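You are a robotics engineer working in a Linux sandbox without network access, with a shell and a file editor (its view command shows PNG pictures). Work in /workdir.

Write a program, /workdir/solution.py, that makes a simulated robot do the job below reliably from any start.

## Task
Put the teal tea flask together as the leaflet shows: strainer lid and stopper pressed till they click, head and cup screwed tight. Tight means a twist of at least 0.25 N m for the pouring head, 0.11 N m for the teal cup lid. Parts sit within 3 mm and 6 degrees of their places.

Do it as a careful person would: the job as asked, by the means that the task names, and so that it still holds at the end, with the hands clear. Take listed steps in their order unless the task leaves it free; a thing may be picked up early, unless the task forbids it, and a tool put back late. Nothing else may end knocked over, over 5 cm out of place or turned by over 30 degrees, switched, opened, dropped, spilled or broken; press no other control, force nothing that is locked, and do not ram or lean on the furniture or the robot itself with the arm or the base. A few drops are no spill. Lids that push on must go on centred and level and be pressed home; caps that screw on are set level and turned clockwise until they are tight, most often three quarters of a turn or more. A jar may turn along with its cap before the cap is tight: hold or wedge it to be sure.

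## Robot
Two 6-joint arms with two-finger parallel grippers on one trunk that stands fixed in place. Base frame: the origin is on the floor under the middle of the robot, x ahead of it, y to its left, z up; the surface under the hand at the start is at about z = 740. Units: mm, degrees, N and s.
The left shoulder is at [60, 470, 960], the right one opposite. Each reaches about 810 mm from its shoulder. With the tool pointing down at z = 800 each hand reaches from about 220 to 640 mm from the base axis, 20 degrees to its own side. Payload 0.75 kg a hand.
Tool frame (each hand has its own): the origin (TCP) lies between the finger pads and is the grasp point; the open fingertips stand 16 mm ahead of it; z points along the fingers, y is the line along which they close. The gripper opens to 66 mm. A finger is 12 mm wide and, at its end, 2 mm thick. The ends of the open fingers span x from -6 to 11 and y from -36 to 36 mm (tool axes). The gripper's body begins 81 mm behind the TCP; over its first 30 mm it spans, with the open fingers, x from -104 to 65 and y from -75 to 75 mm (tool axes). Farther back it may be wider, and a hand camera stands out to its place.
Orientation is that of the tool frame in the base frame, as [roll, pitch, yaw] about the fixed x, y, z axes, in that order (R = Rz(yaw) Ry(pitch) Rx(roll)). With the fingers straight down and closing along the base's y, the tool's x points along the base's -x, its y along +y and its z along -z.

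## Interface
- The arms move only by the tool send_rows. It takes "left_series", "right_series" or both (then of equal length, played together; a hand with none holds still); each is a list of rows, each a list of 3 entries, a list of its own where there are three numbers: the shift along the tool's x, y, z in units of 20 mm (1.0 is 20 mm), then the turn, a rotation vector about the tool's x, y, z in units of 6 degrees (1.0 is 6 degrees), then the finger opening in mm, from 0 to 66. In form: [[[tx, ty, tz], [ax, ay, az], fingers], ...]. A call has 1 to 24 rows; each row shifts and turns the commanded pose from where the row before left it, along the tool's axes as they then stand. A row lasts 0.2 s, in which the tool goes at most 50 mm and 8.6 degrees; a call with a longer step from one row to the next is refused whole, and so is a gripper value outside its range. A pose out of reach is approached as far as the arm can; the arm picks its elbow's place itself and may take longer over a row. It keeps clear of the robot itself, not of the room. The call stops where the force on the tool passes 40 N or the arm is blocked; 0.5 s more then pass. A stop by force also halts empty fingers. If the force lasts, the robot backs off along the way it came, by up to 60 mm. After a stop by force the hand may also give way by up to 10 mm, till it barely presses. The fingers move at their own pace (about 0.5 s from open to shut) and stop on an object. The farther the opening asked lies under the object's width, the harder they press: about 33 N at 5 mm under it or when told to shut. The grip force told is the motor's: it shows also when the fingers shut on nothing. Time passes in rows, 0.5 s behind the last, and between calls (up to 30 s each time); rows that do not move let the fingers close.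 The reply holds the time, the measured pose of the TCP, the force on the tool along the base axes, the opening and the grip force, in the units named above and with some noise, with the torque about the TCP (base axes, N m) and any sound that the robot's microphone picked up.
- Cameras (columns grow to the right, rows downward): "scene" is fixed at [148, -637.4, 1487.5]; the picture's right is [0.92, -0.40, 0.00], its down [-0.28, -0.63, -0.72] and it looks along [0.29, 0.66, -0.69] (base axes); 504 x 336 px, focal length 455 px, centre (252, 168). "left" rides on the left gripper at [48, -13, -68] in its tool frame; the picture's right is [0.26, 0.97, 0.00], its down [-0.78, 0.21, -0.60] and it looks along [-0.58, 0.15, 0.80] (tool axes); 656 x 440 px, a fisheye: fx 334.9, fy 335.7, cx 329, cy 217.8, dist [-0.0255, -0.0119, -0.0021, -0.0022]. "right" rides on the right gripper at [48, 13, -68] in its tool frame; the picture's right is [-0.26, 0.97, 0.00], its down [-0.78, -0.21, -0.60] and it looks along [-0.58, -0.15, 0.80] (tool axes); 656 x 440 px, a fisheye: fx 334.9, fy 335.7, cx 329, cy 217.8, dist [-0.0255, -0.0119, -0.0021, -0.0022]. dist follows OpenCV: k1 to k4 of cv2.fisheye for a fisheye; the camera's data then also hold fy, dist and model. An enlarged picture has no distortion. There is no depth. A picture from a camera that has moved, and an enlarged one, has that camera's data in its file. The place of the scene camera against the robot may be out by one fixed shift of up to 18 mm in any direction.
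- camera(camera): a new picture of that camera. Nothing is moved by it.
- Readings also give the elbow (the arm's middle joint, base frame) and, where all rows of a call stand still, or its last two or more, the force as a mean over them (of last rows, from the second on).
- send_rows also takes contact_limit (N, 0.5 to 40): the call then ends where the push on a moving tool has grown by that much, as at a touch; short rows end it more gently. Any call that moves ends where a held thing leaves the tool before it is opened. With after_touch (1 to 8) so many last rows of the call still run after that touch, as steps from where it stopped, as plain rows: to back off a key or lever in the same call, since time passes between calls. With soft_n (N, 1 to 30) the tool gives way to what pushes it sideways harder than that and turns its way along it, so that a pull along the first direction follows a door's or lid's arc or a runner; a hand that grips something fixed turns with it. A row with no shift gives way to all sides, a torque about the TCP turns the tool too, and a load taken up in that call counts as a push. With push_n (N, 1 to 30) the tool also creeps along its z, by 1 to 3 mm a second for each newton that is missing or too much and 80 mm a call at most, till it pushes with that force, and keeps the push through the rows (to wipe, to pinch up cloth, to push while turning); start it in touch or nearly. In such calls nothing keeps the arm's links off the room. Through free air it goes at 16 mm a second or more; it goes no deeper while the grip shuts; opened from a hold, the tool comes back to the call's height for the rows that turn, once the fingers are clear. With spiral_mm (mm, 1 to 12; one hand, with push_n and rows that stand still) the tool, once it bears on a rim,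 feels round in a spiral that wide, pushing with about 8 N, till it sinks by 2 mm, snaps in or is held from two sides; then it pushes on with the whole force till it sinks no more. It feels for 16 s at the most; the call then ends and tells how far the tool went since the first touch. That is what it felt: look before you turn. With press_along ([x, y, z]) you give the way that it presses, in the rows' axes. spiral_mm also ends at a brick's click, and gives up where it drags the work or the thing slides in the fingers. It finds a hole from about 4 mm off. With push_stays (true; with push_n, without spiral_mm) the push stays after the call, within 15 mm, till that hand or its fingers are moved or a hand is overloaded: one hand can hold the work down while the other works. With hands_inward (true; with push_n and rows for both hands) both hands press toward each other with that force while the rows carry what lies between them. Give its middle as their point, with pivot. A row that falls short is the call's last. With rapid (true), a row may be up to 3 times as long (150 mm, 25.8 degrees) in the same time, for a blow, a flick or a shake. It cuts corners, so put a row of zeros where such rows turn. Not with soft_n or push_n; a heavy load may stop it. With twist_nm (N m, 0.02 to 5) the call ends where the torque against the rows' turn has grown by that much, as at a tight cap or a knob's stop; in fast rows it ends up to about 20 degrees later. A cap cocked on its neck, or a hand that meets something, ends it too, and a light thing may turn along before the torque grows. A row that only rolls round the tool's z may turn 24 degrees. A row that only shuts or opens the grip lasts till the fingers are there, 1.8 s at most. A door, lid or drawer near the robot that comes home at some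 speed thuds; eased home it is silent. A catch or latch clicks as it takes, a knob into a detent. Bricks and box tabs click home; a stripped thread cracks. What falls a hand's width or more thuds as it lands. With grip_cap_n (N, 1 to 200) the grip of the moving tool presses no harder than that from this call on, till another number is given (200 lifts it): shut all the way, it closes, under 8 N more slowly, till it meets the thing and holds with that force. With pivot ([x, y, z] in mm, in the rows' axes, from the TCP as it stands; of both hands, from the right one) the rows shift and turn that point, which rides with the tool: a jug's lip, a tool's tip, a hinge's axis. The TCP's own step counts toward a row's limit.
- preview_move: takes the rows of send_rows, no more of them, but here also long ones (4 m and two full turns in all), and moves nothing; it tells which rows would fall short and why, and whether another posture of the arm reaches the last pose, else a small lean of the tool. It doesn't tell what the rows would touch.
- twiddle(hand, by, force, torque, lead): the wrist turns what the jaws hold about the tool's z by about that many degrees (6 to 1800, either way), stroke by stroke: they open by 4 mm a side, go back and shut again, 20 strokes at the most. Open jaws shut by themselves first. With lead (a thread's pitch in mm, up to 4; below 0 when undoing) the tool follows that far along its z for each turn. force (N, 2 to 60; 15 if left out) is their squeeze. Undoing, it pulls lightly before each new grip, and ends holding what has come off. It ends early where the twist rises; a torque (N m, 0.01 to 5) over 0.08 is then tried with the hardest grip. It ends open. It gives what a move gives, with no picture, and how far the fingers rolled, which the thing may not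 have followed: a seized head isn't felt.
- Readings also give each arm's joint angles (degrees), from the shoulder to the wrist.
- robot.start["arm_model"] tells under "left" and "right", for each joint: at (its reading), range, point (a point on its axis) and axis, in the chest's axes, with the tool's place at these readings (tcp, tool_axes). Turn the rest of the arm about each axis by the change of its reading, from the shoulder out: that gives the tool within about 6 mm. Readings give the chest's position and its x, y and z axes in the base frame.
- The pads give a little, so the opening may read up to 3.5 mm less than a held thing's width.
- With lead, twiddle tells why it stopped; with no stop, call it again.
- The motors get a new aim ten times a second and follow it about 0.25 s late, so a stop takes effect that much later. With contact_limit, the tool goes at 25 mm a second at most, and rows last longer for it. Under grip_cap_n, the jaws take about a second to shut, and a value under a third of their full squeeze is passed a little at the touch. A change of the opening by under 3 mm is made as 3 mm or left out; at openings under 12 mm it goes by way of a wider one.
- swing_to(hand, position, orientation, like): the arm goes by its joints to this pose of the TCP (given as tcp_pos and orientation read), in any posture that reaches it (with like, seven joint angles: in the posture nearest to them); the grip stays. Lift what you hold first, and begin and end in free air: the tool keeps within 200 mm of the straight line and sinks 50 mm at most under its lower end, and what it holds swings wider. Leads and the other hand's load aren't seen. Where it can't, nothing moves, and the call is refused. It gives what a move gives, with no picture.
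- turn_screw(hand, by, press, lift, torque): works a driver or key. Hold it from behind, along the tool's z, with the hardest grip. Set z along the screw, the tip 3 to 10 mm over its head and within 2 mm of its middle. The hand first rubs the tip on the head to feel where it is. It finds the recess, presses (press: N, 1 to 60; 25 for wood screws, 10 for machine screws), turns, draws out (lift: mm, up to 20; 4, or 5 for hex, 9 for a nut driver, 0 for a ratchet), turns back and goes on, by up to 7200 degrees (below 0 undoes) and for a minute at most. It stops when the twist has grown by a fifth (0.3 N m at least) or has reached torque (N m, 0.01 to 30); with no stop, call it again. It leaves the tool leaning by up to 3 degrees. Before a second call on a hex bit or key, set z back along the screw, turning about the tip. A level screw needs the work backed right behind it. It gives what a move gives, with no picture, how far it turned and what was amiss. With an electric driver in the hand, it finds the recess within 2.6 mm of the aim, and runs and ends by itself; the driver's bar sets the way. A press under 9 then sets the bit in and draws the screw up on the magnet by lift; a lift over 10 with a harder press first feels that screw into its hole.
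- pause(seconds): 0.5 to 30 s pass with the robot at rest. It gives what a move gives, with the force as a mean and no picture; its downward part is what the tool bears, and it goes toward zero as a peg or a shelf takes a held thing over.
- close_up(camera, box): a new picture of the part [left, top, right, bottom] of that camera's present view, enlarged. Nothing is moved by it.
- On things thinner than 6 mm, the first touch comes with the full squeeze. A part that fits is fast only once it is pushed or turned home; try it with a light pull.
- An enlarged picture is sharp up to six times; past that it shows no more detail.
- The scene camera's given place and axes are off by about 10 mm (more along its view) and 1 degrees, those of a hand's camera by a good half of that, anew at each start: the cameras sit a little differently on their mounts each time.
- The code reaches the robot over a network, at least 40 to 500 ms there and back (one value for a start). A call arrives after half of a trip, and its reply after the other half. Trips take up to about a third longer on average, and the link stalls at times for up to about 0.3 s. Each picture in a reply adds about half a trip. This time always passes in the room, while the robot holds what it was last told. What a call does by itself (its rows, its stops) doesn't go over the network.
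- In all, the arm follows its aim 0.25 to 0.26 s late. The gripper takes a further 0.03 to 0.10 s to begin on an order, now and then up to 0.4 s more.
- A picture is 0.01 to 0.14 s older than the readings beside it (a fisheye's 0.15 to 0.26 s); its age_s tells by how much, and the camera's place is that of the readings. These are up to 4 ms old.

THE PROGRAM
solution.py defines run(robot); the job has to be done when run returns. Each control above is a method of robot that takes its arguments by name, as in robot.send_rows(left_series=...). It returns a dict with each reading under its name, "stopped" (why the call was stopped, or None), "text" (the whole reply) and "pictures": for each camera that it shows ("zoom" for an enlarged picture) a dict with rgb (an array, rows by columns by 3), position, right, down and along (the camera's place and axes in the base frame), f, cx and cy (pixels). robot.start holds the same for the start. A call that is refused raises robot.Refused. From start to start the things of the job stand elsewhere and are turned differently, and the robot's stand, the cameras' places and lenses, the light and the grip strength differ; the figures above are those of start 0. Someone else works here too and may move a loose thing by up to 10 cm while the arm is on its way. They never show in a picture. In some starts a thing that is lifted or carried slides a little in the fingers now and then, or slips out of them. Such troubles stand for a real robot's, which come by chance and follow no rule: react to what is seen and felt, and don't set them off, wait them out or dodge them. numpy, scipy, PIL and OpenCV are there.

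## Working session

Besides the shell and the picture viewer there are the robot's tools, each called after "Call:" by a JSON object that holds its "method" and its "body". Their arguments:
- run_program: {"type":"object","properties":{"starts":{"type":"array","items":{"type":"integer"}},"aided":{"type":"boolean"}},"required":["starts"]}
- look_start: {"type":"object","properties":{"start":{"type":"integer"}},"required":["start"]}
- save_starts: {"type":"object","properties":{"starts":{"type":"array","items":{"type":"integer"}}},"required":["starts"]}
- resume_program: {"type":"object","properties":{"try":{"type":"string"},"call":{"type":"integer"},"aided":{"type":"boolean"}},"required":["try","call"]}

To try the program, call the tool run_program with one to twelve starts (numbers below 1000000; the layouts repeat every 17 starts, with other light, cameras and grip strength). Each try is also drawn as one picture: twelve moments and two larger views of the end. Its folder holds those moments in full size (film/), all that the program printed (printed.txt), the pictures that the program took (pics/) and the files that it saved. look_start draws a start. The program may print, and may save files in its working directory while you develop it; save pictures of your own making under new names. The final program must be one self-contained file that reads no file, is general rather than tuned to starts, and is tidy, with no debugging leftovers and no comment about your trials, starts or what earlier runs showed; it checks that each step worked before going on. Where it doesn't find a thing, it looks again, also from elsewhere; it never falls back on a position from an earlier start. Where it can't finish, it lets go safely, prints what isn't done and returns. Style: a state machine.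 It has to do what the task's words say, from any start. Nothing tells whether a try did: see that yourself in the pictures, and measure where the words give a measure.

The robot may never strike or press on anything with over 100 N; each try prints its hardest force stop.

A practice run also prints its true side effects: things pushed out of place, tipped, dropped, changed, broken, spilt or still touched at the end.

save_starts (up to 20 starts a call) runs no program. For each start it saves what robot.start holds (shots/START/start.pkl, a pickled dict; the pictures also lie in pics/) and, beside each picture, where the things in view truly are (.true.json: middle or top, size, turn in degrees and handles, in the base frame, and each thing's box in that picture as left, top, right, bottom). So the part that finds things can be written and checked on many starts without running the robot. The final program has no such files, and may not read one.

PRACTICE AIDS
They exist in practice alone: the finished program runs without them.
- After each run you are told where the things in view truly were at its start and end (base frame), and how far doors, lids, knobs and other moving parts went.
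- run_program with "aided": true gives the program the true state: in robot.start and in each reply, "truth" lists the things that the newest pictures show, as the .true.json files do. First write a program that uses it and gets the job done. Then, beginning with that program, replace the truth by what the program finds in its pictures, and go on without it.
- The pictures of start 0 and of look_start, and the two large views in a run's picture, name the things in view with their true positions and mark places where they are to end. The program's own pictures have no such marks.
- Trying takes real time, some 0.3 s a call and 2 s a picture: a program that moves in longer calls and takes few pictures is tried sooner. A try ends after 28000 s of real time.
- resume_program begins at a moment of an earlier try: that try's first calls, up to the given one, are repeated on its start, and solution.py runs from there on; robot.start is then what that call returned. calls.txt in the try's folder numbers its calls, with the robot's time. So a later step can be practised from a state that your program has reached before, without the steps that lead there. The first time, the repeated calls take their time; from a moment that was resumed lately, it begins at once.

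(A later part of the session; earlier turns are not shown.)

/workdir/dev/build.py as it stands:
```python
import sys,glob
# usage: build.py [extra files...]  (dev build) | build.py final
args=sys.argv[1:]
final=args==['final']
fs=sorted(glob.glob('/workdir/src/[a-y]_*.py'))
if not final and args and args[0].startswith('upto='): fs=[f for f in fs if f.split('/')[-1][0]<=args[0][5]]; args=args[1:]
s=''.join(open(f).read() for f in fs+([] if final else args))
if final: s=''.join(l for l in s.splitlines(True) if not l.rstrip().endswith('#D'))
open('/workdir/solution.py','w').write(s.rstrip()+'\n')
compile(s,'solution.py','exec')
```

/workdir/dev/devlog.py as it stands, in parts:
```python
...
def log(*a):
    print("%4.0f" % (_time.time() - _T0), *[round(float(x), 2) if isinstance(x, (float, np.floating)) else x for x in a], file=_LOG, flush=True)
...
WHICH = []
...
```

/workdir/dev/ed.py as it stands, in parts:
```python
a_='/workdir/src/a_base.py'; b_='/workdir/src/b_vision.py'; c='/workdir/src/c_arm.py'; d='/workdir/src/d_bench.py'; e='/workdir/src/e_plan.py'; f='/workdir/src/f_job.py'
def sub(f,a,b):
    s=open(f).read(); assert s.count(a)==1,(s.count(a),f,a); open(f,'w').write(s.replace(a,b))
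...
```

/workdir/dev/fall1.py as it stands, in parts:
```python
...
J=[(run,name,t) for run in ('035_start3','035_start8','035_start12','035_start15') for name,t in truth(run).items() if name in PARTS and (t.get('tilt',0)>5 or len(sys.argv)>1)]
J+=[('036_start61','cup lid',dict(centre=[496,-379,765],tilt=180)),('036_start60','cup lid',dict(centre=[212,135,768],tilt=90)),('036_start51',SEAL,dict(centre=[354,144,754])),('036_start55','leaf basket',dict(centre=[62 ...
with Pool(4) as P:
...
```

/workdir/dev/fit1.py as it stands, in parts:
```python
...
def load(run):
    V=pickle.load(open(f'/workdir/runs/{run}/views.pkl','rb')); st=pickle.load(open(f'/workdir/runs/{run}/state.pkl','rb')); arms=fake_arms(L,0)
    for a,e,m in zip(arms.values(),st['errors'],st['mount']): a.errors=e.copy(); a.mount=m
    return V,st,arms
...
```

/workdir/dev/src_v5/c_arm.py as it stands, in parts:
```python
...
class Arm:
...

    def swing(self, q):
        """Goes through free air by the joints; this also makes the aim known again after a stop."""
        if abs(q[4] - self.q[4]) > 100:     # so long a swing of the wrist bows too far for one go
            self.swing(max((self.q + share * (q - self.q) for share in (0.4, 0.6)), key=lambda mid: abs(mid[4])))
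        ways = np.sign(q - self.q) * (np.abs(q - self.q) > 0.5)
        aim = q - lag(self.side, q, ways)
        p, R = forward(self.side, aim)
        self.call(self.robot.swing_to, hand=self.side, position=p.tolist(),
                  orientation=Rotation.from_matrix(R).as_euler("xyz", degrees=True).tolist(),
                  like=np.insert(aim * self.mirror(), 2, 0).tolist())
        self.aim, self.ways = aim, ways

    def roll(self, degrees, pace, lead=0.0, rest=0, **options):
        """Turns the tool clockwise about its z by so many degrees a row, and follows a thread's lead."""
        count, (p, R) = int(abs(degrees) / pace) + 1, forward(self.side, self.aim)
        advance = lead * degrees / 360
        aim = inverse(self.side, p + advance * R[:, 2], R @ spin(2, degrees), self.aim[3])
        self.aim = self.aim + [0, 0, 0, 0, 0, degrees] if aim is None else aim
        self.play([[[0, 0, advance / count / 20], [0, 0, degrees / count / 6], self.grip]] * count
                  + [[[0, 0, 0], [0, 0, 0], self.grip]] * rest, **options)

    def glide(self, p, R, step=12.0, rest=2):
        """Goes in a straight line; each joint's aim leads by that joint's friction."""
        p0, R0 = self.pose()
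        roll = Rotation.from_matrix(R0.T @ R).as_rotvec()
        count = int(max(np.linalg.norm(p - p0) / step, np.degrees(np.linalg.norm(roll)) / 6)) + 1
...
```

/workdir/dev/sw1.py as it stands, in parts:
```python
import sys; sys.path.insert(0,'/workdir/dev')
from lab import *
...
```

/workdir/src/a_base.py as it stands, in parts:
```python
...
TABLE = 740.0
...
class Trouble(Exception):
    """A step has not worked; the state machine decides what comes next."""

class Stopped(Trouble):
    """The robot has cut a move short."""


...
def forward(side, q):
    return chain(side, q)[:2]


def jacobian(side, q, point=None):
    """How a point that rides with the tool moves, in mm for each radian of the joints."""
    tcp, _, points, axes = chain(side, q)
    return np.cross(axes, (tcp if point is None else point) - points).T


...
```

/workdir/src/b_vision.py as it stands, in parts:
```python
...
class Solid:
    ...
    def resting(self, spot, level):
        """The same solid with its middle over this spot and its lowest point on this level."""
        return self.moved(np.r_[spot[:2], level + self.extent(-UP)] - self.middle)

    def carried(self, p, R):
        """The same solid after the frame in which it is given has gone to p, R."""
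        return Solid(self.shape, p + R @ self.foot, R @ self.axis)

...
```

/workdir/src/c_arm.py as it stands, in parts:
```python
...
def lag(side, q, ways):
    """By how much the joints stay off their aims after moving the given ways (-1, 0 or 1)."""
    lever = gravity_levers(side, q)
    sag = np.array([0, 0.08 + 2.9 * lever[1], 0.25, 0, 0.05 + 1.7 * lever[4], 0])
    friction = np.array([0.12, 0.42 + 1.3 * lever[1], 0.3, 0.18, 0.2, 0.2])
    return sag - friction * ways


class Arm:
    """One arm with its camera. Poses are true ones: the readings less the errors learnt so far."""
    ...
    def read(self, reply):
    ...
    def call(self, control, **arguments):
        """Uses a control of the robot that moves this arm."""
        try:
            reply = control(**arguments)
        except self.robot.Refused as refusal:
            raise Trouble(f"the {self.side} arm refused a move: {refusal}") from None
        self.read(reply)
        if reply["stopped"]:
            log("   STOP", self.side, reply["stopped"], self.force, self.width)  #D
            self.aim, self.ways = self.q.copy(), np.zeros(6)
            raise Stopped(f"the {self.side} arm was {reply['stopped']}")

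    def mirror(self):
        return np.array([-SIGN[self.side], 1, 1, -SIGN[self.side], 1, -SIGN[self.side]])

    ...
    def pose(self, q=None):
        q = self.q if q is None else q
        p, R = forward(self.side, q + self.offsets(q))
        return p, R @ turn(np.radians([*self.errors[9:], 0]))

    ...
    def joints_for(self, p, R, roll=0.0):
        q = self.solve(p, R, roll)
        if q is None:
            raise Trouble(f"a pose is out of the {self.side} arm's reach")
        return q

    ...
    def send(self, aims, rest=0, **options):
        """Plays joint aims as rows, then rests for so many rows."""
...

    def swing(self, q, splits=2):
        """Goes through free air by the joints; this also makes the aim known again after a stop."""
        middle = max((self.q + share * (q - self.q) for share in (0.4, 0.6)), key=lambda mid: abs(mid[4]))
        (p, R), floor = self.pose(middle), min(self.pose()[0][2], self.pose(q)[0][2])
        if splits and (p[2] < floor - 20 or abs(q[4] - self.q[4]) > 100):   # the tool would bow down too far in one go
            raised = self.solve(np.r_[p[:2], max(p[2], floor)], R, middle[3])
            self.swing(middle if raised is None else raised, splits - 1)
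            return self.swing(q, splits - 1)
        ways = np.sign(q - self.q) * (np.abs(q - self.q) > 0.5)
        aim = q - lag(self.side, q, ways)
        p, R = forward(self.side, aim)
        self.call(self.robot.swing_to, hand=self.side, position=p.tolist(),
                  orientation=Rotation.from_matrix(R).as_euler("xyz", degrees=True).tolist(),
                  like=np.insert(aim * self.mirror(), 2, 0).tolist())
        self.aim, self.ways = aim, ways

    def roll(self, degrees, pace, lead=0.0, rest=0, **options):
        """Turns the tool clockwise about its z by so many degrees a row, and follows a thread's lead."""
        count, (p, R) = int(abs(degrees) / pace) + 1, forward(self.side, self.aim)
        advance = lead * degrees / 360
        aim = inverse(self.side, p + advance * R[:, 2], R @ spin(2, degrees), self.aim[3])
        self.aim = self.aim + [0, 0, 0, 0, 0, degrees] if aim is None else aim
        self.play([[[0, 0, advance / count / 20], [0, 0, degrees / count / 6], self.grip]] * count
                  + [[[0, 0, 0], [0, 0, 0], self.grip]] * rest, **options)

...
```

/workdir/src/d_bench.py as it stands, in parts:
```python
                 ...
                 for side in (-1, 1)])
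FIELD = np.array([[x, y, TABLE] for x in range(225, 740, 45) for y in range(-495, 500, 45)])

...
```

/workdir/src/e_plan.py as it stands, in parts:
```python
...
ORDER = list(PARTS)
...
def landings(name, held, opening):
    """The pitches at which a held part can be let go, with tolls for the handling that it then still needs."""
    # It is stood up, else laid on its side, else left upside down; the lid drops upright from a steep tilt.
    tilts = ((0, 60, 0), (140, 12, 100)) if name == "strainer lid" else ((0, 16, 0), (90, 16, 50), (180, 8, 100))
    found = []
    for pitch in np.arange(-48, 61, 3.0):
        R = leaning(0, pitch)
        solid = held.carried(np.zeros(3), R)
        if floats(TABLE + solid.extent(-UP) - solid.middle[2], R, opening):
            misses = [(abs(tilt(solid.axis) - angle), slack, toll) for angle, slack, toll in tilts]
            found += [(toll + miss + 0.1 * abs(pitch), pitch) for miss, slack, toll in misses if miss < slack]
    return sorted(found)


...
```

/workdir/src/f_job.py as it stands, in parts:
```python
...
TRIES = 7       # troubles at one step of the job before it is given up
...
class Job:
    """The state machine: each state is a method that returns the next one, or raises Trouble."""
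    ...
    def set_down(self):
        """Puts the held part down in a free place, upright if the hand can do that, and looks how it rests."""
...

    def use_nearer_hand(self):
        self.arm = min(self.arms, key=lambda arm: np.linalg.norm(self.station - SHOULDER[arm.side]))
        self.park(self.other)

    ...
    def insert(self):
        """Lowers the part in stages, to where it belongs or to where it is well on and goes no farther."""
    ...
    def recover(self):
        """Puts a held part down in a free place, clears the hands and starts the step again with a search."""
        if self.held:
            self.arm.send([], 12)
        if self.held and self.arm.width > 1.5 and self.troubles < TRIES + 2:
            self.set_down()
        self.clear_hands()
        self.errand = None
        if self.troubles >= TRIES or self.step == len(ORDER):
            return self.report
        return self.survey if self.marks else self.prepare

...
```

```bash
cd /workdir; cat dev/ed.py
python3 - <<'EOF'
import sys; sys.path.insert(0,'/workdir/dev')
from ed import *
s=open('/workdir/src/c_arm.py').read()
i=s.index("    def swing(self"); j=s.index("    def roll(self")
s=s[:i]+'''    def swing(self, q):
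        """Goes through free air by the joints; in rows if the tool would bow down or the robot finds no way."""
        path = np.linspace(self.q, q, 16)
        heights = np.array([self.pose(between)[0][2] for between in path])
        sags = (min(heights[0], heights[-1]) - heights).clip(0)
        ways = np.sign(q - self.q) * (np.abs(q - self.q) > 0.5)
        if sags.max() < 20:
            with suppress(Refused):
                return self.aim_at(q, ways)
        log("   by rows", self.q, q, sags.max())  #D
        path[:, 1] += sags / np.radians([jacobian(self.side, between)[2, 1] for between in path])
        self.send([between - lag(self.side, between, ways) for between in path], 2)
        log("   got to", self.q)  #D
        self.aim_at(q, ways)

    def aim_at(self, q, ways):
        """Gives the joints their aims outright, so that these are known again even after a stop."""
        aim = q - lag(self.side, q, ways)
        p, R = forward(self.side, aim)
        self.call(self.robot.swing_to, hand=self.side, position=p.tolist(),
                  orientation=Rotation.from_matrix(R).as_euler("xyz", degrees=True).tolist(),
                  like=np.insert(aim * self.mirror(), 2, 0).tolist())
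        self.aim, self.ways = aim, ways

'''+s[j:]
s=s.replace('raise Trouble(f"the {self.side} arm refused a move','raise Refused(f"the {self.side} arm refused a move')
open('/workdir/src/c_arm.py','w').write(s)
s=open('/workdir/src/a_base.py').read()
s=s.replace('''class Stopped(Trouble):''','''class Refused(Trouble):
    """The robot has not begun a move."""


class Stopped(Trouble):''')
open('/workdir/src/a_base.py','w').write(s)
s=open('/workdir/src/e_plan.py').read()
s=s.replace('''    tilts = ((0, 60, 0), (140, 12, 100)) if name == "strainer lid" else ((0, 16, 0), (90, 16, 50), (180, 8, 100))
''','''    tilts = [(0, 60, 0), (140, 12, 100)] if name == "strainer lid" else [(0, 16, 0), (90, 16, 50), (180, 8, 100)]
    tilts.append((0, 180, 300))     # at the worst it is left to settle by itself
''')
open('/workdir/src/e_plan.py','w').write(s)
s=open('/workdir/src/f_job.py').read()
s=s.replace('''        if self.held and self.arm.width > 1.5 and self.troubles < TRIES + 2:
            self.set_down()
''','''        if self.held and self.arm.width > 1.5:
            self.set_down() if self.troubles < TRIES + 2 else self.lower()
''')
s=s.replace('''    def use_nearer_hand(self):''','''    def lower(self):
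        """Lowers the held part right where it is, till it or the hand touches something."""
        p, R = self.arm.pose()
        solid = self.held.carried(p, R)
        with suppress(Trouble):
            self.arm.send([self.arm.joints_for(p + solid.resting(solid.middle, TABLE).foot - solid.foot, R, self.arm.q[3])],
                          contact_limit=8)

    def use_nearer_hand(self):''')
open('/workdir/src/f_job.py','w').write(s)
EOF
cat > dev/expP.py <<'EOF'
RESUME=['039_start8:289']
def HACK(job,state):
    adv=Job.advance
    def advance(self):
        if self.step==0: return self.finish
        return adv(self)
    Job.advance=advance
EOF
python3 dev/build.py dev/devlog.py dev/expP.py
```

```text
a_='/workdir/src/a_base.py'; b_='/workdir/src/b_vision.py'; c='/workdir/src/c_arm.py'; d='/workdir/src/d_bench.py'; e='/workdir/src/e_plan.py'; f='/workdir/src/f_job.py'
def sub(f,a,b):
    s=open(f).read(); assert s.count(a)==1,(s.count(a),f,a); open(f,'w').write(s.replace(a,b))
def between(f,a,b,new):
    s=open(f).read(); i=s.index(a); j=s.index(b,i) if b else len(s); open(f,'w').write(s[:i]+new+s[j:])
```

Call:
{"method": "resume_program", "body": {"try": "039_start8", "call": 289}}

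```text
start 8: the program ran to its end; ended at 1410 s after 146 calls; force stops 0; side effects: none; picture: runs/041_start8/film.png
truly, at the start (base frame, mm): teal flask body middle [389.0, 59.0, 802.0], turned 66.0 degrees; grip sleeve middle [567.0, 7.0, 765.0], turned 174.0 degrees; orange seal middle [482.0, 155.0, 754.0], turned -62.0 degrees; carry ring middle [435.0, 243.0, 755.0], turned 118.0 degrees; leaf basket middle [542.0, -93.0, 770.0], turned 130.0 degrees; strainer lid middle [484.0, 10.0, 750.0], turned -62.0 degrees; pouring head middle [371.0, -206.0, 764.0], turned -165.0 degrees; red stopper middle [549.0, -381.0, 749.0], turned 58.0 degrees; teal cup lid middle [481.0, -185.0, 765.0], turned 129.0 degrees; ring rest middle [456.0, 203.0, 746.0], turned -62.0 degrees
truly, at the end (base frame, mm): 
Trouble: no hand has room to take the leaf basket
Not done: grip sleeve, orange seal, carry ring, leaf basket, strainer lid, pouring head, red stopper, cup lid
```

```bash
cd /workdir; grep -vE "other|settle|pic " runs/041*/log.txt | cut -c1-330
```

```text
   3 resume (0.0, '/workdir/runs/039_start8/st0289.pkl') 737.8
   3 -- call 289 put_down
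   5    held 0.93 [-43.14   0.58  57.6 ] [ 0.71 -0.01 -0.7 ] 50.5 moved [0.91 0.49 0.48]
   6    landing flask body [330.  80. 740.] tool [-0.58 -0.4  -0.71] part [ 0.   -0.01  1.  ]
  11    by rows [-47.05  11.03 123.18  86.7   -8.69 -91.2 ] [-36.88  35.96  78.65 -41.65  87.95 -60.53] 55.92
  22    got to [-36.92  36.28  78.61 -41.28  87.97 -60.5 ]
  31    held 0.93 [-43.12   0.88  57.66] [ 0.71 -0.01 -0.71] 50.5 moved [-0.03  0.84 -0.2 ]
  47    note flask body score 0.94 [-0.05 -0.03 -0.34 -0.41 -0.44] [330.88  81.05 739.42] 0.32
  47 -- call 302 arrange
  47 -- call 302 take
  48 TROUBLE no hand has room to take the leaf basket
  48 -- call 302 recover
  56 -- call 306 survey
 434 survey {'cup lid': (4, 559.0, -214.0), 'orange seal': (4, 490.0, 149.0), 'carry ring': (3, 452.0, 224.0), 'pouring head': (3, 357.0, -228.0, 97, 14), 'strainer lid': (2, 490.0, 6.0), 'red stopper': (2, 558.0, -447.0), 'flask body': (4, 330.0, 80.0), 'leaf basket': (2, 595.0, -107.0, 87, -10), 'grip sleeve': (1, 729.0, 151.0
 810 survey {'cup lid': (8, 560.0, -214.0), 'strainer lid': (7, 492.0, 6.0), 'orange seal': (8, 492.0, 149.0), 'carry ring': (6, 454.0, 224.0), 'grip sleeve': (6, 567.0, 21.0), 'flask body': (8, 332.0, 81.0), 'red stopper': (3, 559.0, -448.0), 'pouring head': (4, 359.0, -229.0, 97, 14), 'leaf basket': (5, 598.0, -105.0, 87, -4)}
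 810 -- call 356 plan
 831 station [331.96  80.65 740.  ] -174.06 [] [array([-0.69,  0.65, -1.06, -0.6 , -2.98, -0.16, -0.47,  0.1 , -0.75,  0.18,  0.15]), array([-0.87,  0.66, -0.45, -0.05,  0.24, -0.86, -0.88,  0.08, -0.4 , -0.04,  0.16])]
 831 -- call 356 arrange
 831 -- call 356 take
 832    grip leaf basket right score -23 yaw -7 pitch 115 errand [ 0.47  0.03 -0.88] 41
 859    note leaf basket score 0.73 [ -0.45   0.07   0.73  89.74 -10.11] [ 567.3  -103.22  759.71] 88.31
 870    gripped 39.1 12.2 [ 52.88  -0.15 -11.74] [-0.9  -0.01  0.43]
 874 -- call 367 put_down
 878    held 0.77 [ 50.83   1.16 -16.75] [-0.89 -0.03  0.46] 39.1 moved [-0.63  0.31  5.82]
 882    landing leaf basket [ 440. -360.  740.] tool [-0.31 -0.33 -0.89] part [-0.71 -0.7  -0.  ]
 905    held 0.78 [ 50.88   0.63 -16.72] [-0.89 -0.01  0.46] 39.1 moved [0.18 0.19 0.22]
 924    note leaf basket score 0.73 [ -0.94  -0.69  -1.9  -63.53 -64.24] [ 462.42 -337.99  759.33] 90.47
 924 -- call 378 arrange
 924 -- call 378 take
 925    grip leaf basket right score 23 yaw 68 pitch -45 errand [ 0.71  0.3  -0.64] 41
 938    note leaf basket score 0.86 [  2.42   1.39  -1.2  -62.57 -65.03] [ 461.63 -337.78  756.8 ] 87.19
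 952    gripped 39.7 12.0 [-34.55   1.05  49.78] [ 0.71 -0.01 -0.71]
 956 -- call 391 put_down
 958    held 0.94 [-34.29   0.45  50.4 ] [ 0.71 -0.01 -0.71] 39.7 moved [-0.14 -0.13 -0.18]
 965    landing leaf basket [ 360. -360.  740.] tool [-0.66 -0.24 -0.71] part [ 0.   -0.01  1.  ]
 981    by rows [  10.    -15.71  141.78 -121.71  -12.03   79.1 ] [ 21.    26.75  83.35  -0.   114.5    0.84] 16.64
 994    got to [ 21.02  26.95  83.37   0.21 114.38   1.1 ]
1003    held 0.97 [-34.41   0.35  50.37] [ 0.71 -0.01 -0.71] 39.7 moved [ 0.69 -0.19 -0.17]
1021    note leaf basket score 0.93 [-0.05 -0.03 -0.38 -0.55 -0.05] [ 360.95 -360.24  739.37] 0.38
1021 -- call 405 arrange
1021 -- call 405 take
1022    grip pouring head right score 20 yaw 7 pitch 65 errand [-0.46 -0.34 -0.82] 49.8
1035    note pouring head score 0.92 [-0.34 -0.47 -1.06 77.31 18.77] [ 334.91 -234.41  769.63] 97.21
1049    gripped 48.1 25.0 [31.7  -0.57 24.21] [-0.9   0.   -0.43]
1053 -- call 418 put_down
1055    held 0.98 [32.84 -0.03 25.91] [-0.91 -0.   -0.42] 48.1 moved [-1.36 -0.53 -0.73]
1062    landing pouring head [ 320. -120.  740.] tool [ 0.1   0.86 -0.5 ] part [0.01 0.09 1.  ]
1076    by rows [ 38.79  35.34  69.09   0.99 111.53  27.  ] [ 36.24   4.88 131.82 -82.89 -40.67  52.69] 38.8
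1088    got to [ 36.56   4.3  132.4  -82.33 -40.33  51.9 ]
1098    held 0.91 [32.8  -0.04 25.98] [-0.91  0.   -0.42] 48.1 moved [-0.02 -0.75 -0.17]
1117    note pouring head score 0.92 [ 0.02  0.12 -0.7  -0.14 -0.39] [ 320.35 -118.98  738.26] 0.14
1117 -- call 431 arrange
1117 -- call 431 advance
1117 -- call 431 finish
1127 -- call 435 report
```

View /workdir/runs/041_start8/film.png

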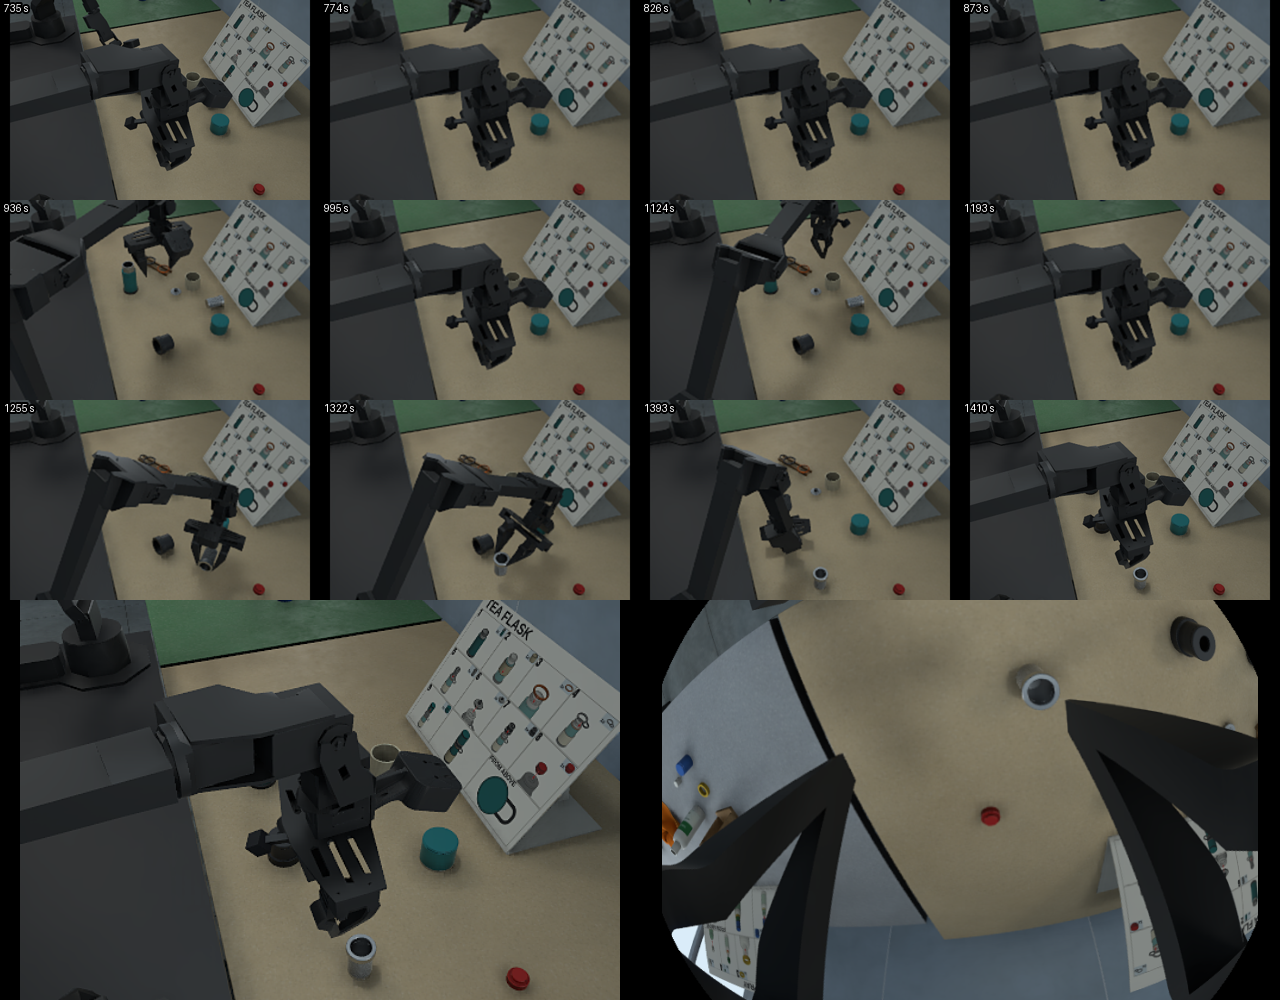

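```bash
cd /workdir; cp -r src dev/src_v6; python3 - <<'EOF'
import sys,pickle; sys.path.insert(0,'/workdir/dev')
from ed import *
sub(d,"range(225, 740, 45)","range(225, 700, 45)")
import numpy as np
np.set_printoptions(precision=1,suppress=True,linewidth=200)
for r,n in (('036_start51',170),('036_start55',182),('036_start60',541),('036_start61',447),('028_start47',166)):
    s=pickle.load(open(f'/workdir/runs/{r}/st{n:04d}.pkl','rb'))
    print(r,s['state'],s['held'] is not None,s['top'] is not None,{k:(v if k!='rest' else len(v)) for k,v in s['plain'].items()})
EOF
for r in 036_start51 036_start55 036_start60 036_start61 028_start47; do grep -E -- "-- call|TROUBLE" runs/$r/log.txt | grep -B2 -A3 -m2 TROUBLE | cut -c1-120 | tr '\n' ';'; echo; done
```

```text
036_start51 recover True False {'levels': {'flask body': 740.0, 'grip sleeve': 740.0, 'orange seal': 740.0, 'carry ring': 752.0, 'leaf basket': 740.0, 'strainer lid': 740.0, 'pouring head': 740.0, 'red stopper': 740.0, 'cup lid': 740.0}, 'station': array([277.8,  19.4, 740. ]), 'rest': 8, 'loop': array([-0.,  1.,  0.]), 'step': 2, 'troubles': 1, 'fastened': False, 'pitch': 0, 'errand': None}
036_start55 recover False False {'levels': {'flask body': 740.0, 'grip sleeve': 740.0, 'orange seal': 740.0, 'carry ring': 740.0, 'leaf basket': 740.0, 'strainer lid': 740.0, 'pouring head': 740.0, 'red stopper': 740.0, 'cup lid': 740.0}, 'station': array([306.6,  76. , 740. ]), 'rest': 8, 'loop': array([-0.,  1.,  0.]), 'step': 4, 'troubles': 1, 'fastened': False, 'pitch': 27, 'errand': None}
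036_start60 recover False False {'levels': {'flask body': 740.0, 'grip sleeve': 740.0, 'orange seal': 740.0, 'carry ring': 740.0, 'leaf basket': 740.0, 'strainer lid': 740.0, 'pouring head': 740.0, 'red stopper': 740.0, 'cup lid': 740.0}, 'station': array([279.9, -37.1, 740. ]), 'rest': 8, 'loop': array([-0.4,  0.9,  0. ]), 'step': 8, 'troubles': 1, 'fastened': False, 'pitch': 18, 'errand': None}
036_start61 recover True False {'levels': {'flask body': 740.0, 'grip sleeve': 740.0, 'orange seal': 740.0, 'carry ring': 740.0, 'leaf basket': 740.0, 'strainer lid': 740.0, 'pouring head': 740.0, 'red stopper': 740.0, 'cup lid': 740.0}, 'station': array([278.9,  79.8, 740. ]), 'rest': 8, 'loop': array([-0.2,  1. ,  0. ]), 'step': 8, 'troubles': 1, 'fastened': False, 'pitch': 18, 'errand': None}
028_start47 recover True False {'levels': {'flask body': 740.0, 'grip sleeve': 740.0, 'orange seal': 740.0, 'carry ring': 752.0, 'leaf basket': 740.0, 'strainer lid': 740.0, 'pouring head': 740.0, 'red stopper': 740.0, 'cup lid': 740.0}, 'station': array([279.1,  20.3, 740. ]), 'rest': 8, 'loop': array([-0.2,  1. ,  0. ]), 'step': 2, 'troubles': 1, 'fastened': False, 'pitch': 0, 'errand': None}
 353 -- call 57 advance; 353 -- call 57 take; 370 TROUBLE a part isn't where it was last seen; 370 -- call 65 recover; 376 -- call 69 survey; 545 -- call 119 take;--; 645 -- call 158 take; 670 -- call 169 align; 674 TROUBLE the left arm was stopped in row 7 (left hand): the held thing left the tool; the commanded pose is now the ; 674 -- call 170 recover; 683 -- call 175 survey; 854 -- call 225 take;
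 699 -- call 173 advance; 699 -- call 173 take; 715 TROUBLE a part isn't where it was last seen; 715 -- call 182 recover; 722 -- call 186 survey; 876 -- call 236 take; 876 TROUBLE no hand has room to take the leaf basket; 876 -- call 236 recover; 876 -- call 236 survey;1026 -- call 286 take;
 369 -- call 38 make_room; 369 -- call 38 take; 408 TROUBLE the right arm was stopped in row 6 (right hand): the held thing left the tool; the commanded pose is now th; 408 -- call 50 recover; 415 -- call 55 survey; 497 -- call 83 plan; 532 -- call 83 make_room; 532 -- call 83 take; 570 TROUBLE the right arm was stopped in row 9 (right hand): the held thing left the tool; the commanded pose is now th; 570 -- call 94 recover; 581 -- call 99 survey; 725 -- call 149 plan;
1613 -- call 432 advance;1613 -- call 432 take;1642 TROUBLE the right arm was stopped in row 9 (right hand): the held thing left the tool; the commanded pose is now th;1642 -- call 447 recover;1650 -- call 452 survey;1778 -- call 502 take;1778 TROUBLE no hand has room to take the cup lid;1778 -- call 502 recover;1778 -- call 502 survey;1919 -- call 552 take;
 632 -- call 150 take; 659 -- call 163 align; 664 TROUBLE the left arm was stopped in row 4 (left hand): the held thing left the tool; the commanded pose is now the ; 664 -- call 166 recover; 669 -- call 171 survey; 801 -- call 221 take; 808 TROUBLE a part isn't where it was last seen; 808 -- call 226 recover; 813 -- call 230 survey; 958 -- call 280 take;
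```

```bash
cd /workdir; cat > dev/expQ.py <<'EOF'
RESUME=['035_start3:232','035_start12:251','035_start15:243','036_start51:170','036_start55:182','036_start60:541','036_start61:447','028_start47:166']
def HACK(job,state):
    first=job.step; job.errand=None
    job.doubtful=set(ORDER) if '035_' in WHICH[0] else {job.name}
    adv=Job.advance
    def advance(self):
        if self.step==first+(first==2): log("== done"); return self.finish
        return adv(self)
    Job.advance=advance
EOF
python3 dev/build.py dev/devlog.py dev/expQ.py; for x in 035_start3:232 035_start12:251 035_start15:243 036_start51:170 036_start55:182 036_start60:541 036_start61:447 028_start47:166; do r=${x%:*}; n=${x#*:}; echo $x $(awk -v n=$n '$1==n' runs/$r/calls.txt); done
```

```text
035_start3:232 232 391.3 s camera
035_start12:251 251 436.9 s camera
035_start15:243 243 408.8 s camera
036_start51:170 170 343.3 s send_rows
036_start55:182 182 337.9 s close_up
036_start60:541 541 951.7 s close_up
036_start61:447 447 805.8 s send_rows
028_start47:166 166 307.9 s send_rows
```

Call:
{"method": "resume_program", "body": {"try": "036_start51", "call": 170}}

```text
start 51: the program ran to its end; ended at 601 s after 136 calls; force stops 0; side effects: none; picture: runs/042_start51/film.png
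truly, at the start (base frame, mm): teal flask body middle [337.0, 57.0, 802.0], turned -6.0 degrees; grip sleeve middle [463.0, 205.0, 765.0], turned 173.0 degrees; orange seal middle [350.0, 140.0, 754.0], turned -88.0 degrees; carry ring middle [347.0, 240.0, 755.0], turned 92.0 degrees; leaf basket middle [549.0, -12.0, 770.0], turned 101.0 degrees; strainer lid middle [515.0, 114.0, 750.0], turned -171.0 degrees; pouring head middle [443.0, -157.0, 764.0], turned 158.0 degrees; red stopper middle [493.0, -246.0, 749.0], turned -60.0 degrees; teal cup lid middle [417.0, -56.0, 765.0], turned 156.0 degrees; ring rest middle [348.0, 195.0, 746.0], turned -88.0 degrees; leaflet middle [752.0, -153.0, 873.0], turned -87.0 degrees
truly, at the end (base frame, mm): teal flask body middle [280.0, 20.0, 802.0], turned -11.0 degrees; grip sleeve middle [280.0, 20.0, 775.0], turned -169.0 degrees; orange seal middle [280.0, 20.0, 842.0], turned 165.0 degrees; carry ring middle [277.0, 35.0, 847.0], turned 98.0 degrees; leaf basket middle [549.0, -12.0, 770.0], turned 101.0 degrees; strainer lid middle [515.0, 114.0, 750.0], turned -171.0 degrees; pouring head middle [443.0, -157.0, 764.0], turned 158.0 degrees; red stopper middle [493.0, -246.0, 749.0], turned -60.0 degrees; teal cup lid middle [417.0, -56.0, 765.0], turned 156.0 degrees; ring rest middle [349.0, 195.0, 746.0], turned -88.0 degrees
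Not done: carry ring, leaf basket, strainer lid, pouring head, red stopper, cup lid
```

Call:
{"method": "resume_program", "body": {"try": "036_start55", "call": 182}}

```text
start 55: the program ran to its end; ended at 836 s after 214 calls; force stops 0; side effects: none; picture: runs/043_start55/film.png
truly, at the start (base frame, mm): teal flask body middle [322.0, 65.0, 802.0], turned -32.0 degrees; grip sleeve middle [441.0, 128.0, 765.0], turned 5.0 degrees; orange seal middle [478.0, 230.0, 754.0], turned -89.0 degrees; carry ring middle [477.0, 330.0, 755.0], turned 91.0 degrees; leaf basket middle [563.0, 31.0, 770.0], turned -64.0 degrees; strainer lid middle [358.0, 439.0, 750.0], turned -22.0 degrees; pouring head middle [378.0, -49.0, 764.0], turned -18.0 degrees; red stopper middle [558.0, -73.0, 749.0], turned 132.0 degrees; teal cup lid middle [459.0, -284.0, 765.0], turned -71.0 degrees; ring rest middle [478.0, 285.0, 746.0], turned -89.0 degrees
truly, at the end (base frame, mm): teal flask body middle [308.0, 78.0, 802.0], turned -29.0 degrees; grip sleeve middle [308.0, 77.0, 775.0], turned -3.0 degrees; orange seal middle [307.0, 77.0, 842.0], turned -117.0 degrees; carry ring middle [305.0, 92.0, 847.0], turned 102.0 degrees; leaf basket middle [308.0, 77.0, 844.0], turned -15.0 degrees; strainer lid middle [358.0, 439.0, 750.0], turned -22.0 degrees; pouring head middle [378.0, -49.0, 764.0], turned -18.0 degrees; red stopper middle [558.0, -73.0, 749.0], turned 132.0 degrees; teal cup lid middle [459.0, -284.0, 765.0], turned -71.0 degrees; ring rest middle [477.0, 285.0, 746.0], turned -89.0 degrees
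Trouble: the left arm was stopped in row 6 (left hand): the held thing left the tool; the commanded pose is now the measured one
Trouble: the left hand has fallen short of its place
Trouble: the left hand has fallen short of its place
Trouble: a part isn't where it was last seen
Trouble: the leaf basket isn't to be seen on the flask
Not done: leaf basket, strainer lid, pouring head, red stopper, cup lid
```

Call:
{"method": "resume_program", "body": {"try": "036_start61", "call": 447}}

```text
start 61: the program ran to its end; ended at 1387 s after 255 calls; force stops 0; side effects: none; picture: runs/044_start61/film.png
truly, at the start (base frame, mm): teal flask body middle [420.0, -101.0, 802.0], turned -138.0 degrees; grip sleeve middle [569.0, -24.0, 765.0], turned 42.0 degrees; orange seal middle [466.0, 267.0, 754.0], turned -80.0 degrees; carry ring middle [449.0, 365.0, 755.0], turned 100.0 degrees; leaf basket middle [584.0, 378.0, 770.0], turned -170.0 degrees; strainer lid middle [307.0, 215.0, 750.0], turned -9.0 degrees; pouring head middle [389.0, 4.0, 764.0], turned -106.0 degrees; red stopper middle [446.0, 167.0, 749.0], turned 178.0 degrees; teal cup lid middle [583.0, -298.0, 765.0], turned -103.0 degrees; ring rest middle [457.0, 321.0, 746.0], turned -80.0 degrees
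truly, at the end (base frame, mm): teal flask body middle [280.0, 77.0, 802.0], turned -119.0 degrees; grip sleeve middle [280.0, 77.0, 775.0], turned 72.0 degrees; carry ring middle [278.0, 91.0, 847.0], turned 101.0 degrees; pouring head middle [280.0, 77.0, 874.0], turned -168.0 degrees; red stopper middle [280.0, 77.0, 902.0], turned 157.0 degrees; teal cup lid middle [399.0, -325.0, 769.0], turned 114.0 degrees; ring rest middle [457.0, 321.0, 746.0], turned -80.0 degrees
Trouble: the cup lid isn't to be seen on the flask
Trouble: a pose is out of the right arm's reach
Trouble: a pose is out of the right arm's reach
Trouble: a pose is out of the right arm's reach
Trouble: a pose is out of the right arm's reach
Trouble: a pose is out of the right arm's reach
Not done: cup lid
```

Call:
{"method": "resume_program", "body": {"try": "028_start47", "call": 166}}

```text
start 47: the program ran to its end; ended at 495 s after 120 calls; force stops 0; side effects: none; picture: runs/045_start47/film.png
truly, at the start (base frame, mm): teal flask body middle [494.0, -5.0, 802.0], turned -46.0 degrees; grip sleeve middle [495.0, 222.0, 765.0], turned 126.0 degrees; orange seal middle [378.0, 139.0, 754.0], turned -76.0 degrees; carry ring middle [354.0, 236.0, 755.0], turned 104.0 degrees; leaf basket middle [523.0, -261.0, 770.0], turned -136.0 degrees; strainer lid middle [441.0, -178.0, 750.0], turned 115.0 degrees; pouring head middle [267.0, 18.0, 764.0], turned -13.0 degrees; red stopper middle [552.0, -118.0, 749.0], turned 0.0 degrees; teal cup lid middle [258.0, -245.0, 765.0], turned -11.0 degrees; ring rest middle [365.0, 192.0, 746.0], turned -76.0 degrees; leaflet middle [731.0, -132.0, 873.0], turned -81.0 degrees
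truly, at the end (base frame, mm): teal flask body middle [277.0, 20.0, 802.0], turned -31.0 degrees; grip sleeve middle [276.0, 20.0, 775.0], turned 82.0 degrees; orange seal middle [277.0, 20.0, 842.0], turned 15.0 degrees; carry ring middle [277.0, 35.0, 847.0], turned 89.0 degrees; leaf basket middle [523.0, -261.0, 770.0], turned -136.0 degrees; strainer lid middle [441.0, -178.0, 750.0], turned 115.0 degrees; pouring head middle [402.0, -318.0, 764.0], turned -165.0 degrees; red stopper middle [552.0, -118.0, 749.0], turned 0.0 degrees; teal cup lid middle [258.0, -245.0, 765.0], turned -11.0 degrees; ring rest middle [365.0, 192.0, 746.0], turned -76.0 degrees
Not done: carry ring, leaf basket, strainer lid, pouring head, red stopper, cup lid
```

```bash
cd /workdir; for r in 043 044; do grep -vE "other|settle|pic |-- call|  check|  lowered" runs/$r*/log.txt | sed -E 's/score ([0-9.]+) \[[^]]*\]/\1/' | cut -c1-230; echo; done
```

```text
 299 resume (0.0, '/workdir/runs/036_start55/st0182.pkl') 337.9
 398 survey {'red stopper': (3, 555.0, -73.0), 'strainer lid': (3, 356.0, 437.0), 'cup lid': (3, 454.0, -284.0), 'pouring head': (4, 376.0, -50.0), 'flask body': (4, 306.0, 77.0), 'leaf basket': (1, 315.0, 38.0, 180, 0)}
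 462 survey {'red stopper': (8, 556.0, -74.0), 'cup lid': (6, 456.0, -284.0), 'pouring head': (8, 377.0, -50.0), 'strainer lid': (4, 357.0, 437.0), 'leaf basket': (6, 618.0, 17.0), 'flask body': (7, 308.0, 78.0)}
 462    grip leaf basket left score 18 yaw -40 pitch 45 errand [ 0.54 -0.45 -0.71] 41
 471    note leaf basket 0.94 [618.35  16.55 739.2 ] 0.27
 480    gripped 39.1 12.1 [40.74  0.21 54.83] [-0.71 -0.   -0.71]
 482    STOP left stopped in row 6 (left hand): the held thing left the tool; the commanded pose is now the measured one [ 2.8 -1.9  0.2] 0.0
 482 TROUBLE the left arm was stopped in row 6 (left hand): the held thing left the tool; the commanded pose is now the measured one
 486 TROUBLE the left hand has fallen short of its place
 491    held 0.33 [54.43  8.19 34.1 ] [-0.93  0.02 -0.37] 16.0 moved [-14.72  21.32   3.73]
 496    landing leaf basket [320. 240. 740.] tool [-0.69  0.14 -0.71] part [0. 0. 1.]
 503 TROUBLE the left hand has fallen short of its place
 508    held 0.27 [45.33  8.12 35.69] [-0.79  0.01 -0.61] 16.0 moved [-9.45 17.46  8.29]
 513    landing leaf basket [320. 240. 740.] tool [-0.69  0.14 -0.71] part [0. 0. 1.]
 513    by rows [-39.53  38.11  58.14   1.59  31.76   3.6 ] [-33.35  29.26  78.37 -13.1  114.73 159.21] 44.84
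 522    got to [-33.05  24.35  77.64 -13.72 114.76 159.4 ]
 527    held 0.26 [15.9   0.2  65.57] [-0.47 -0.02 -0.88] 16.0 moved [-24.46   3.86   9.81]
 535 TROUBLE a part isn't where it was last seen
 622 survey {'pouring head': (4, 377.0, -50.0), 'cup lid': (3, 455.0, -285.0), 'red stopper': (3, 556.0, -75.0), 'flask body': (4, 307.0, 77.0), 'strainer lid': (2, 357.0, 437.0), 'leaf basket': (2, 708.0, 305.0, 84, 100)}
 639    inspect [306.96  76.48 738.52] 0.85 [-0.19  2.22 -1.24] tilt 1.21 0.42 False
 639 TROUBLE the leaf basket isn't to be seen on the flask
 725 survey {'strainer lid': (3, 357.0, 438.0), 'cup lid': (3, 455.0, -285.0), 'red stopper': (2, 556.0, -75.0), 'pouring head': (3, 377.0, -50.0), 'flask body': (3, 307.0, 76.0), 'leaf basket': (2, 580.0, 70.0, 88, 123)}
 726    grip leaf basket left score 19 yaw -66 pitch -55 errand [ 0.45 -0.35 -0.82] 41
 735    note leaf basket 0.92 [596.98  45.64 756.33] 85.73
 744    gripped 39.4 11.7 [-42.11  -0.27  43.75] [ 0.82 -0.   -0.57]
 748    held 0.89 [-40.05   0.07  45.46] [ 0.8 -0.  -0.6] 39.1 moved [-0.65  0.75 -2.4 ]
 752    landing leaf basket [280. 320. 740.] tool [-0.74  0.06 -0.67] part [-0.08  0.01  1.  ]
 761    by rows [-38.21  35.4   63.85   4.    47.67  24.2 ] [-24.01  17.24 100.81 -11.55 107.65 -16.16] 43.88
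 768    got to [-24.08  16.51 100.54 -11.48 107.81 -16.2 ]
 776    held 0.94 [-39.91   0.16  45.7 ] [ 0.79 -0.   -0.61] 39.1 moved [-0.46 -0.95 -0.28]
 789    note leaf basket 0.97 [281.7  319.35 741.05] 0.44
 789    grip leaf basket left score 30 yaw -30 pitch 0  [ 0.  0. -1.] 41
 800    note leaf basket 0.88 [280.4  320.39 740.09] 0.2
 809    gripped 39.6 12.2 [ 4.88 -0.67 68.62] [-0.01  0.   -1.  ]
 825    held 0.92 [ 3.03  0.48 66.45] [-0.   -0.01 -1.  ] 39.3 moved [ 0.57 -2.33  1.94]
 828    note flask body 0.82 [306.87  74.97 738.97] 0.27
 839    held 0.93 [ 3.27 -0.02 66.31] [-0.01  0.   -1.  ] 39.3 moved [-1.24 -0.91 -0.12]
 855    held 0.93 [ 2.95  0.22 66.44] [-0. -0. -1.] 39.3 moved [-0.19 -0.84 -0.42]
 855    swung 0.33
 890    inspect [306.87  75.74 738.7 ] 0.84 [-0.13 -0.61  0.16] tilt 0.17 0.88 False
 890 == done

1050 resume (0.0, '/workdir/runs/036_start61/st0447.pkl') 805.8
1149 survey {'flask body': (3, 279.0, 79.0), 'cup lid': (2, 497.0, -377.0, 180, 0)}
1170    inspect [279.08  79.71 741.05] 0.91 [ 2.16  4.71 20.39] tilt 21.77 0.27 False
1170 TROUBLE the cup lid isn't to be seen on the flask
1256 survey {'cup lid': (2, 497.0, -376.0, 180, 0), 'flask body': (3, 279.0, 80.0)}
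1257    grip cup lid right score -14 yaw 10 pitch -125 errand [ 0.81  0.14 -0.57] 58
1270    note cup lid 0.86 [ 498.56 -376.01  790.47] 179.46
1279    gripped 57.2 12.4 [-18.35   0.03  -5.24] [0.82 0.   0.58]
1284    held 0.96 [-19.    -0.03  -5.57] [ 0.81 -0.    0.59] 57.2 moved [-0.91 -0.28  0.48]
1289    landing cup lid [ 400. -320.  740.] tool [-0.54 -0.24 -0.81] part [-0.91 -0.4   0.  ]
1297    by rows [ 12.57  -5.66 131.61  54.5   -2.59 -49.1 ] [ 23.21  29.51  71.15   0.84 115.75   2.84] 34.94
1303    got to [ 23.1   29.56  71.21   0.7  115.84   2.8 ]
1311    held 0.89 [-19.04  -0.08  -4.66] [0.81 0.   0.58] 56.8 moved [-0.74 -0.01 -0.93]
1323    note cup lid 0.86 [ 423.82 -313.41  768.1 ] 89.64
1323    grip cup lid right score 24 yaw 20 pitch -45 errand [ 0.63  0.32 -0.71] 58
1337    note cup lid 0.95 [ 423.19 -313.72  768.51] 90.02
1337 TROUBLE a pose is out of the right arm's reach
1432 survey {'cup lid': (3, 401.0, -324.0, 89, -156), 'flask body': (5, 279.0, 80.0)}
1433    grip cup lid right score 23 yaw 20 pitch -45 errand [ 0.61  0.33 -0.72] 58
1444    note cup lid 0.95 [ 423.57 -313.43  768.54] 90.04
1449 TROUBLE a pose is out of the right arm's reach
1533 survey {'cup lid': (3, 400.0, -324.0, 89, -157), 'flask body': (3, 279.0, 80.0)}
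1534    grip cup lid right score 24 yaw 20 pitch -45 errand [ 0.62  0.31 -0.72] 58
1543    note cup lid 0.94 [ 423.4  -313.51  768.59] 90.06
1543 TROUBLE a pose is out of the right arm's reach
1628 survey {'cup lid': (3, 401.0, -324.0, 89, -156), 'flask body': (3, 279.0, 80.0)}
1629    grip cup lid right score 23 yaw 20 pitch -45 errand [ 0.61  0.33 -0.72] 58
1638    note cup lid 0.95 [ 423.43 -313.66  768.57] 90.06
1642 TROUBLE a pose is out of the right arm's reach
1739 survey {'flask body': (5, 279.0, 80.0), 'cup lid': (3, 401.0, -324.0, 89, -156)}
1740    grip cup lid right score 23 yaw 20 pitch -45 errand [ 0.61  0.33 -0.72] 58
1749    note cup lid 0.95 [ 423.55 -313.47  768.5 ] 90.06
1755 TROUBLE a pose is out of the right arm's reach
```

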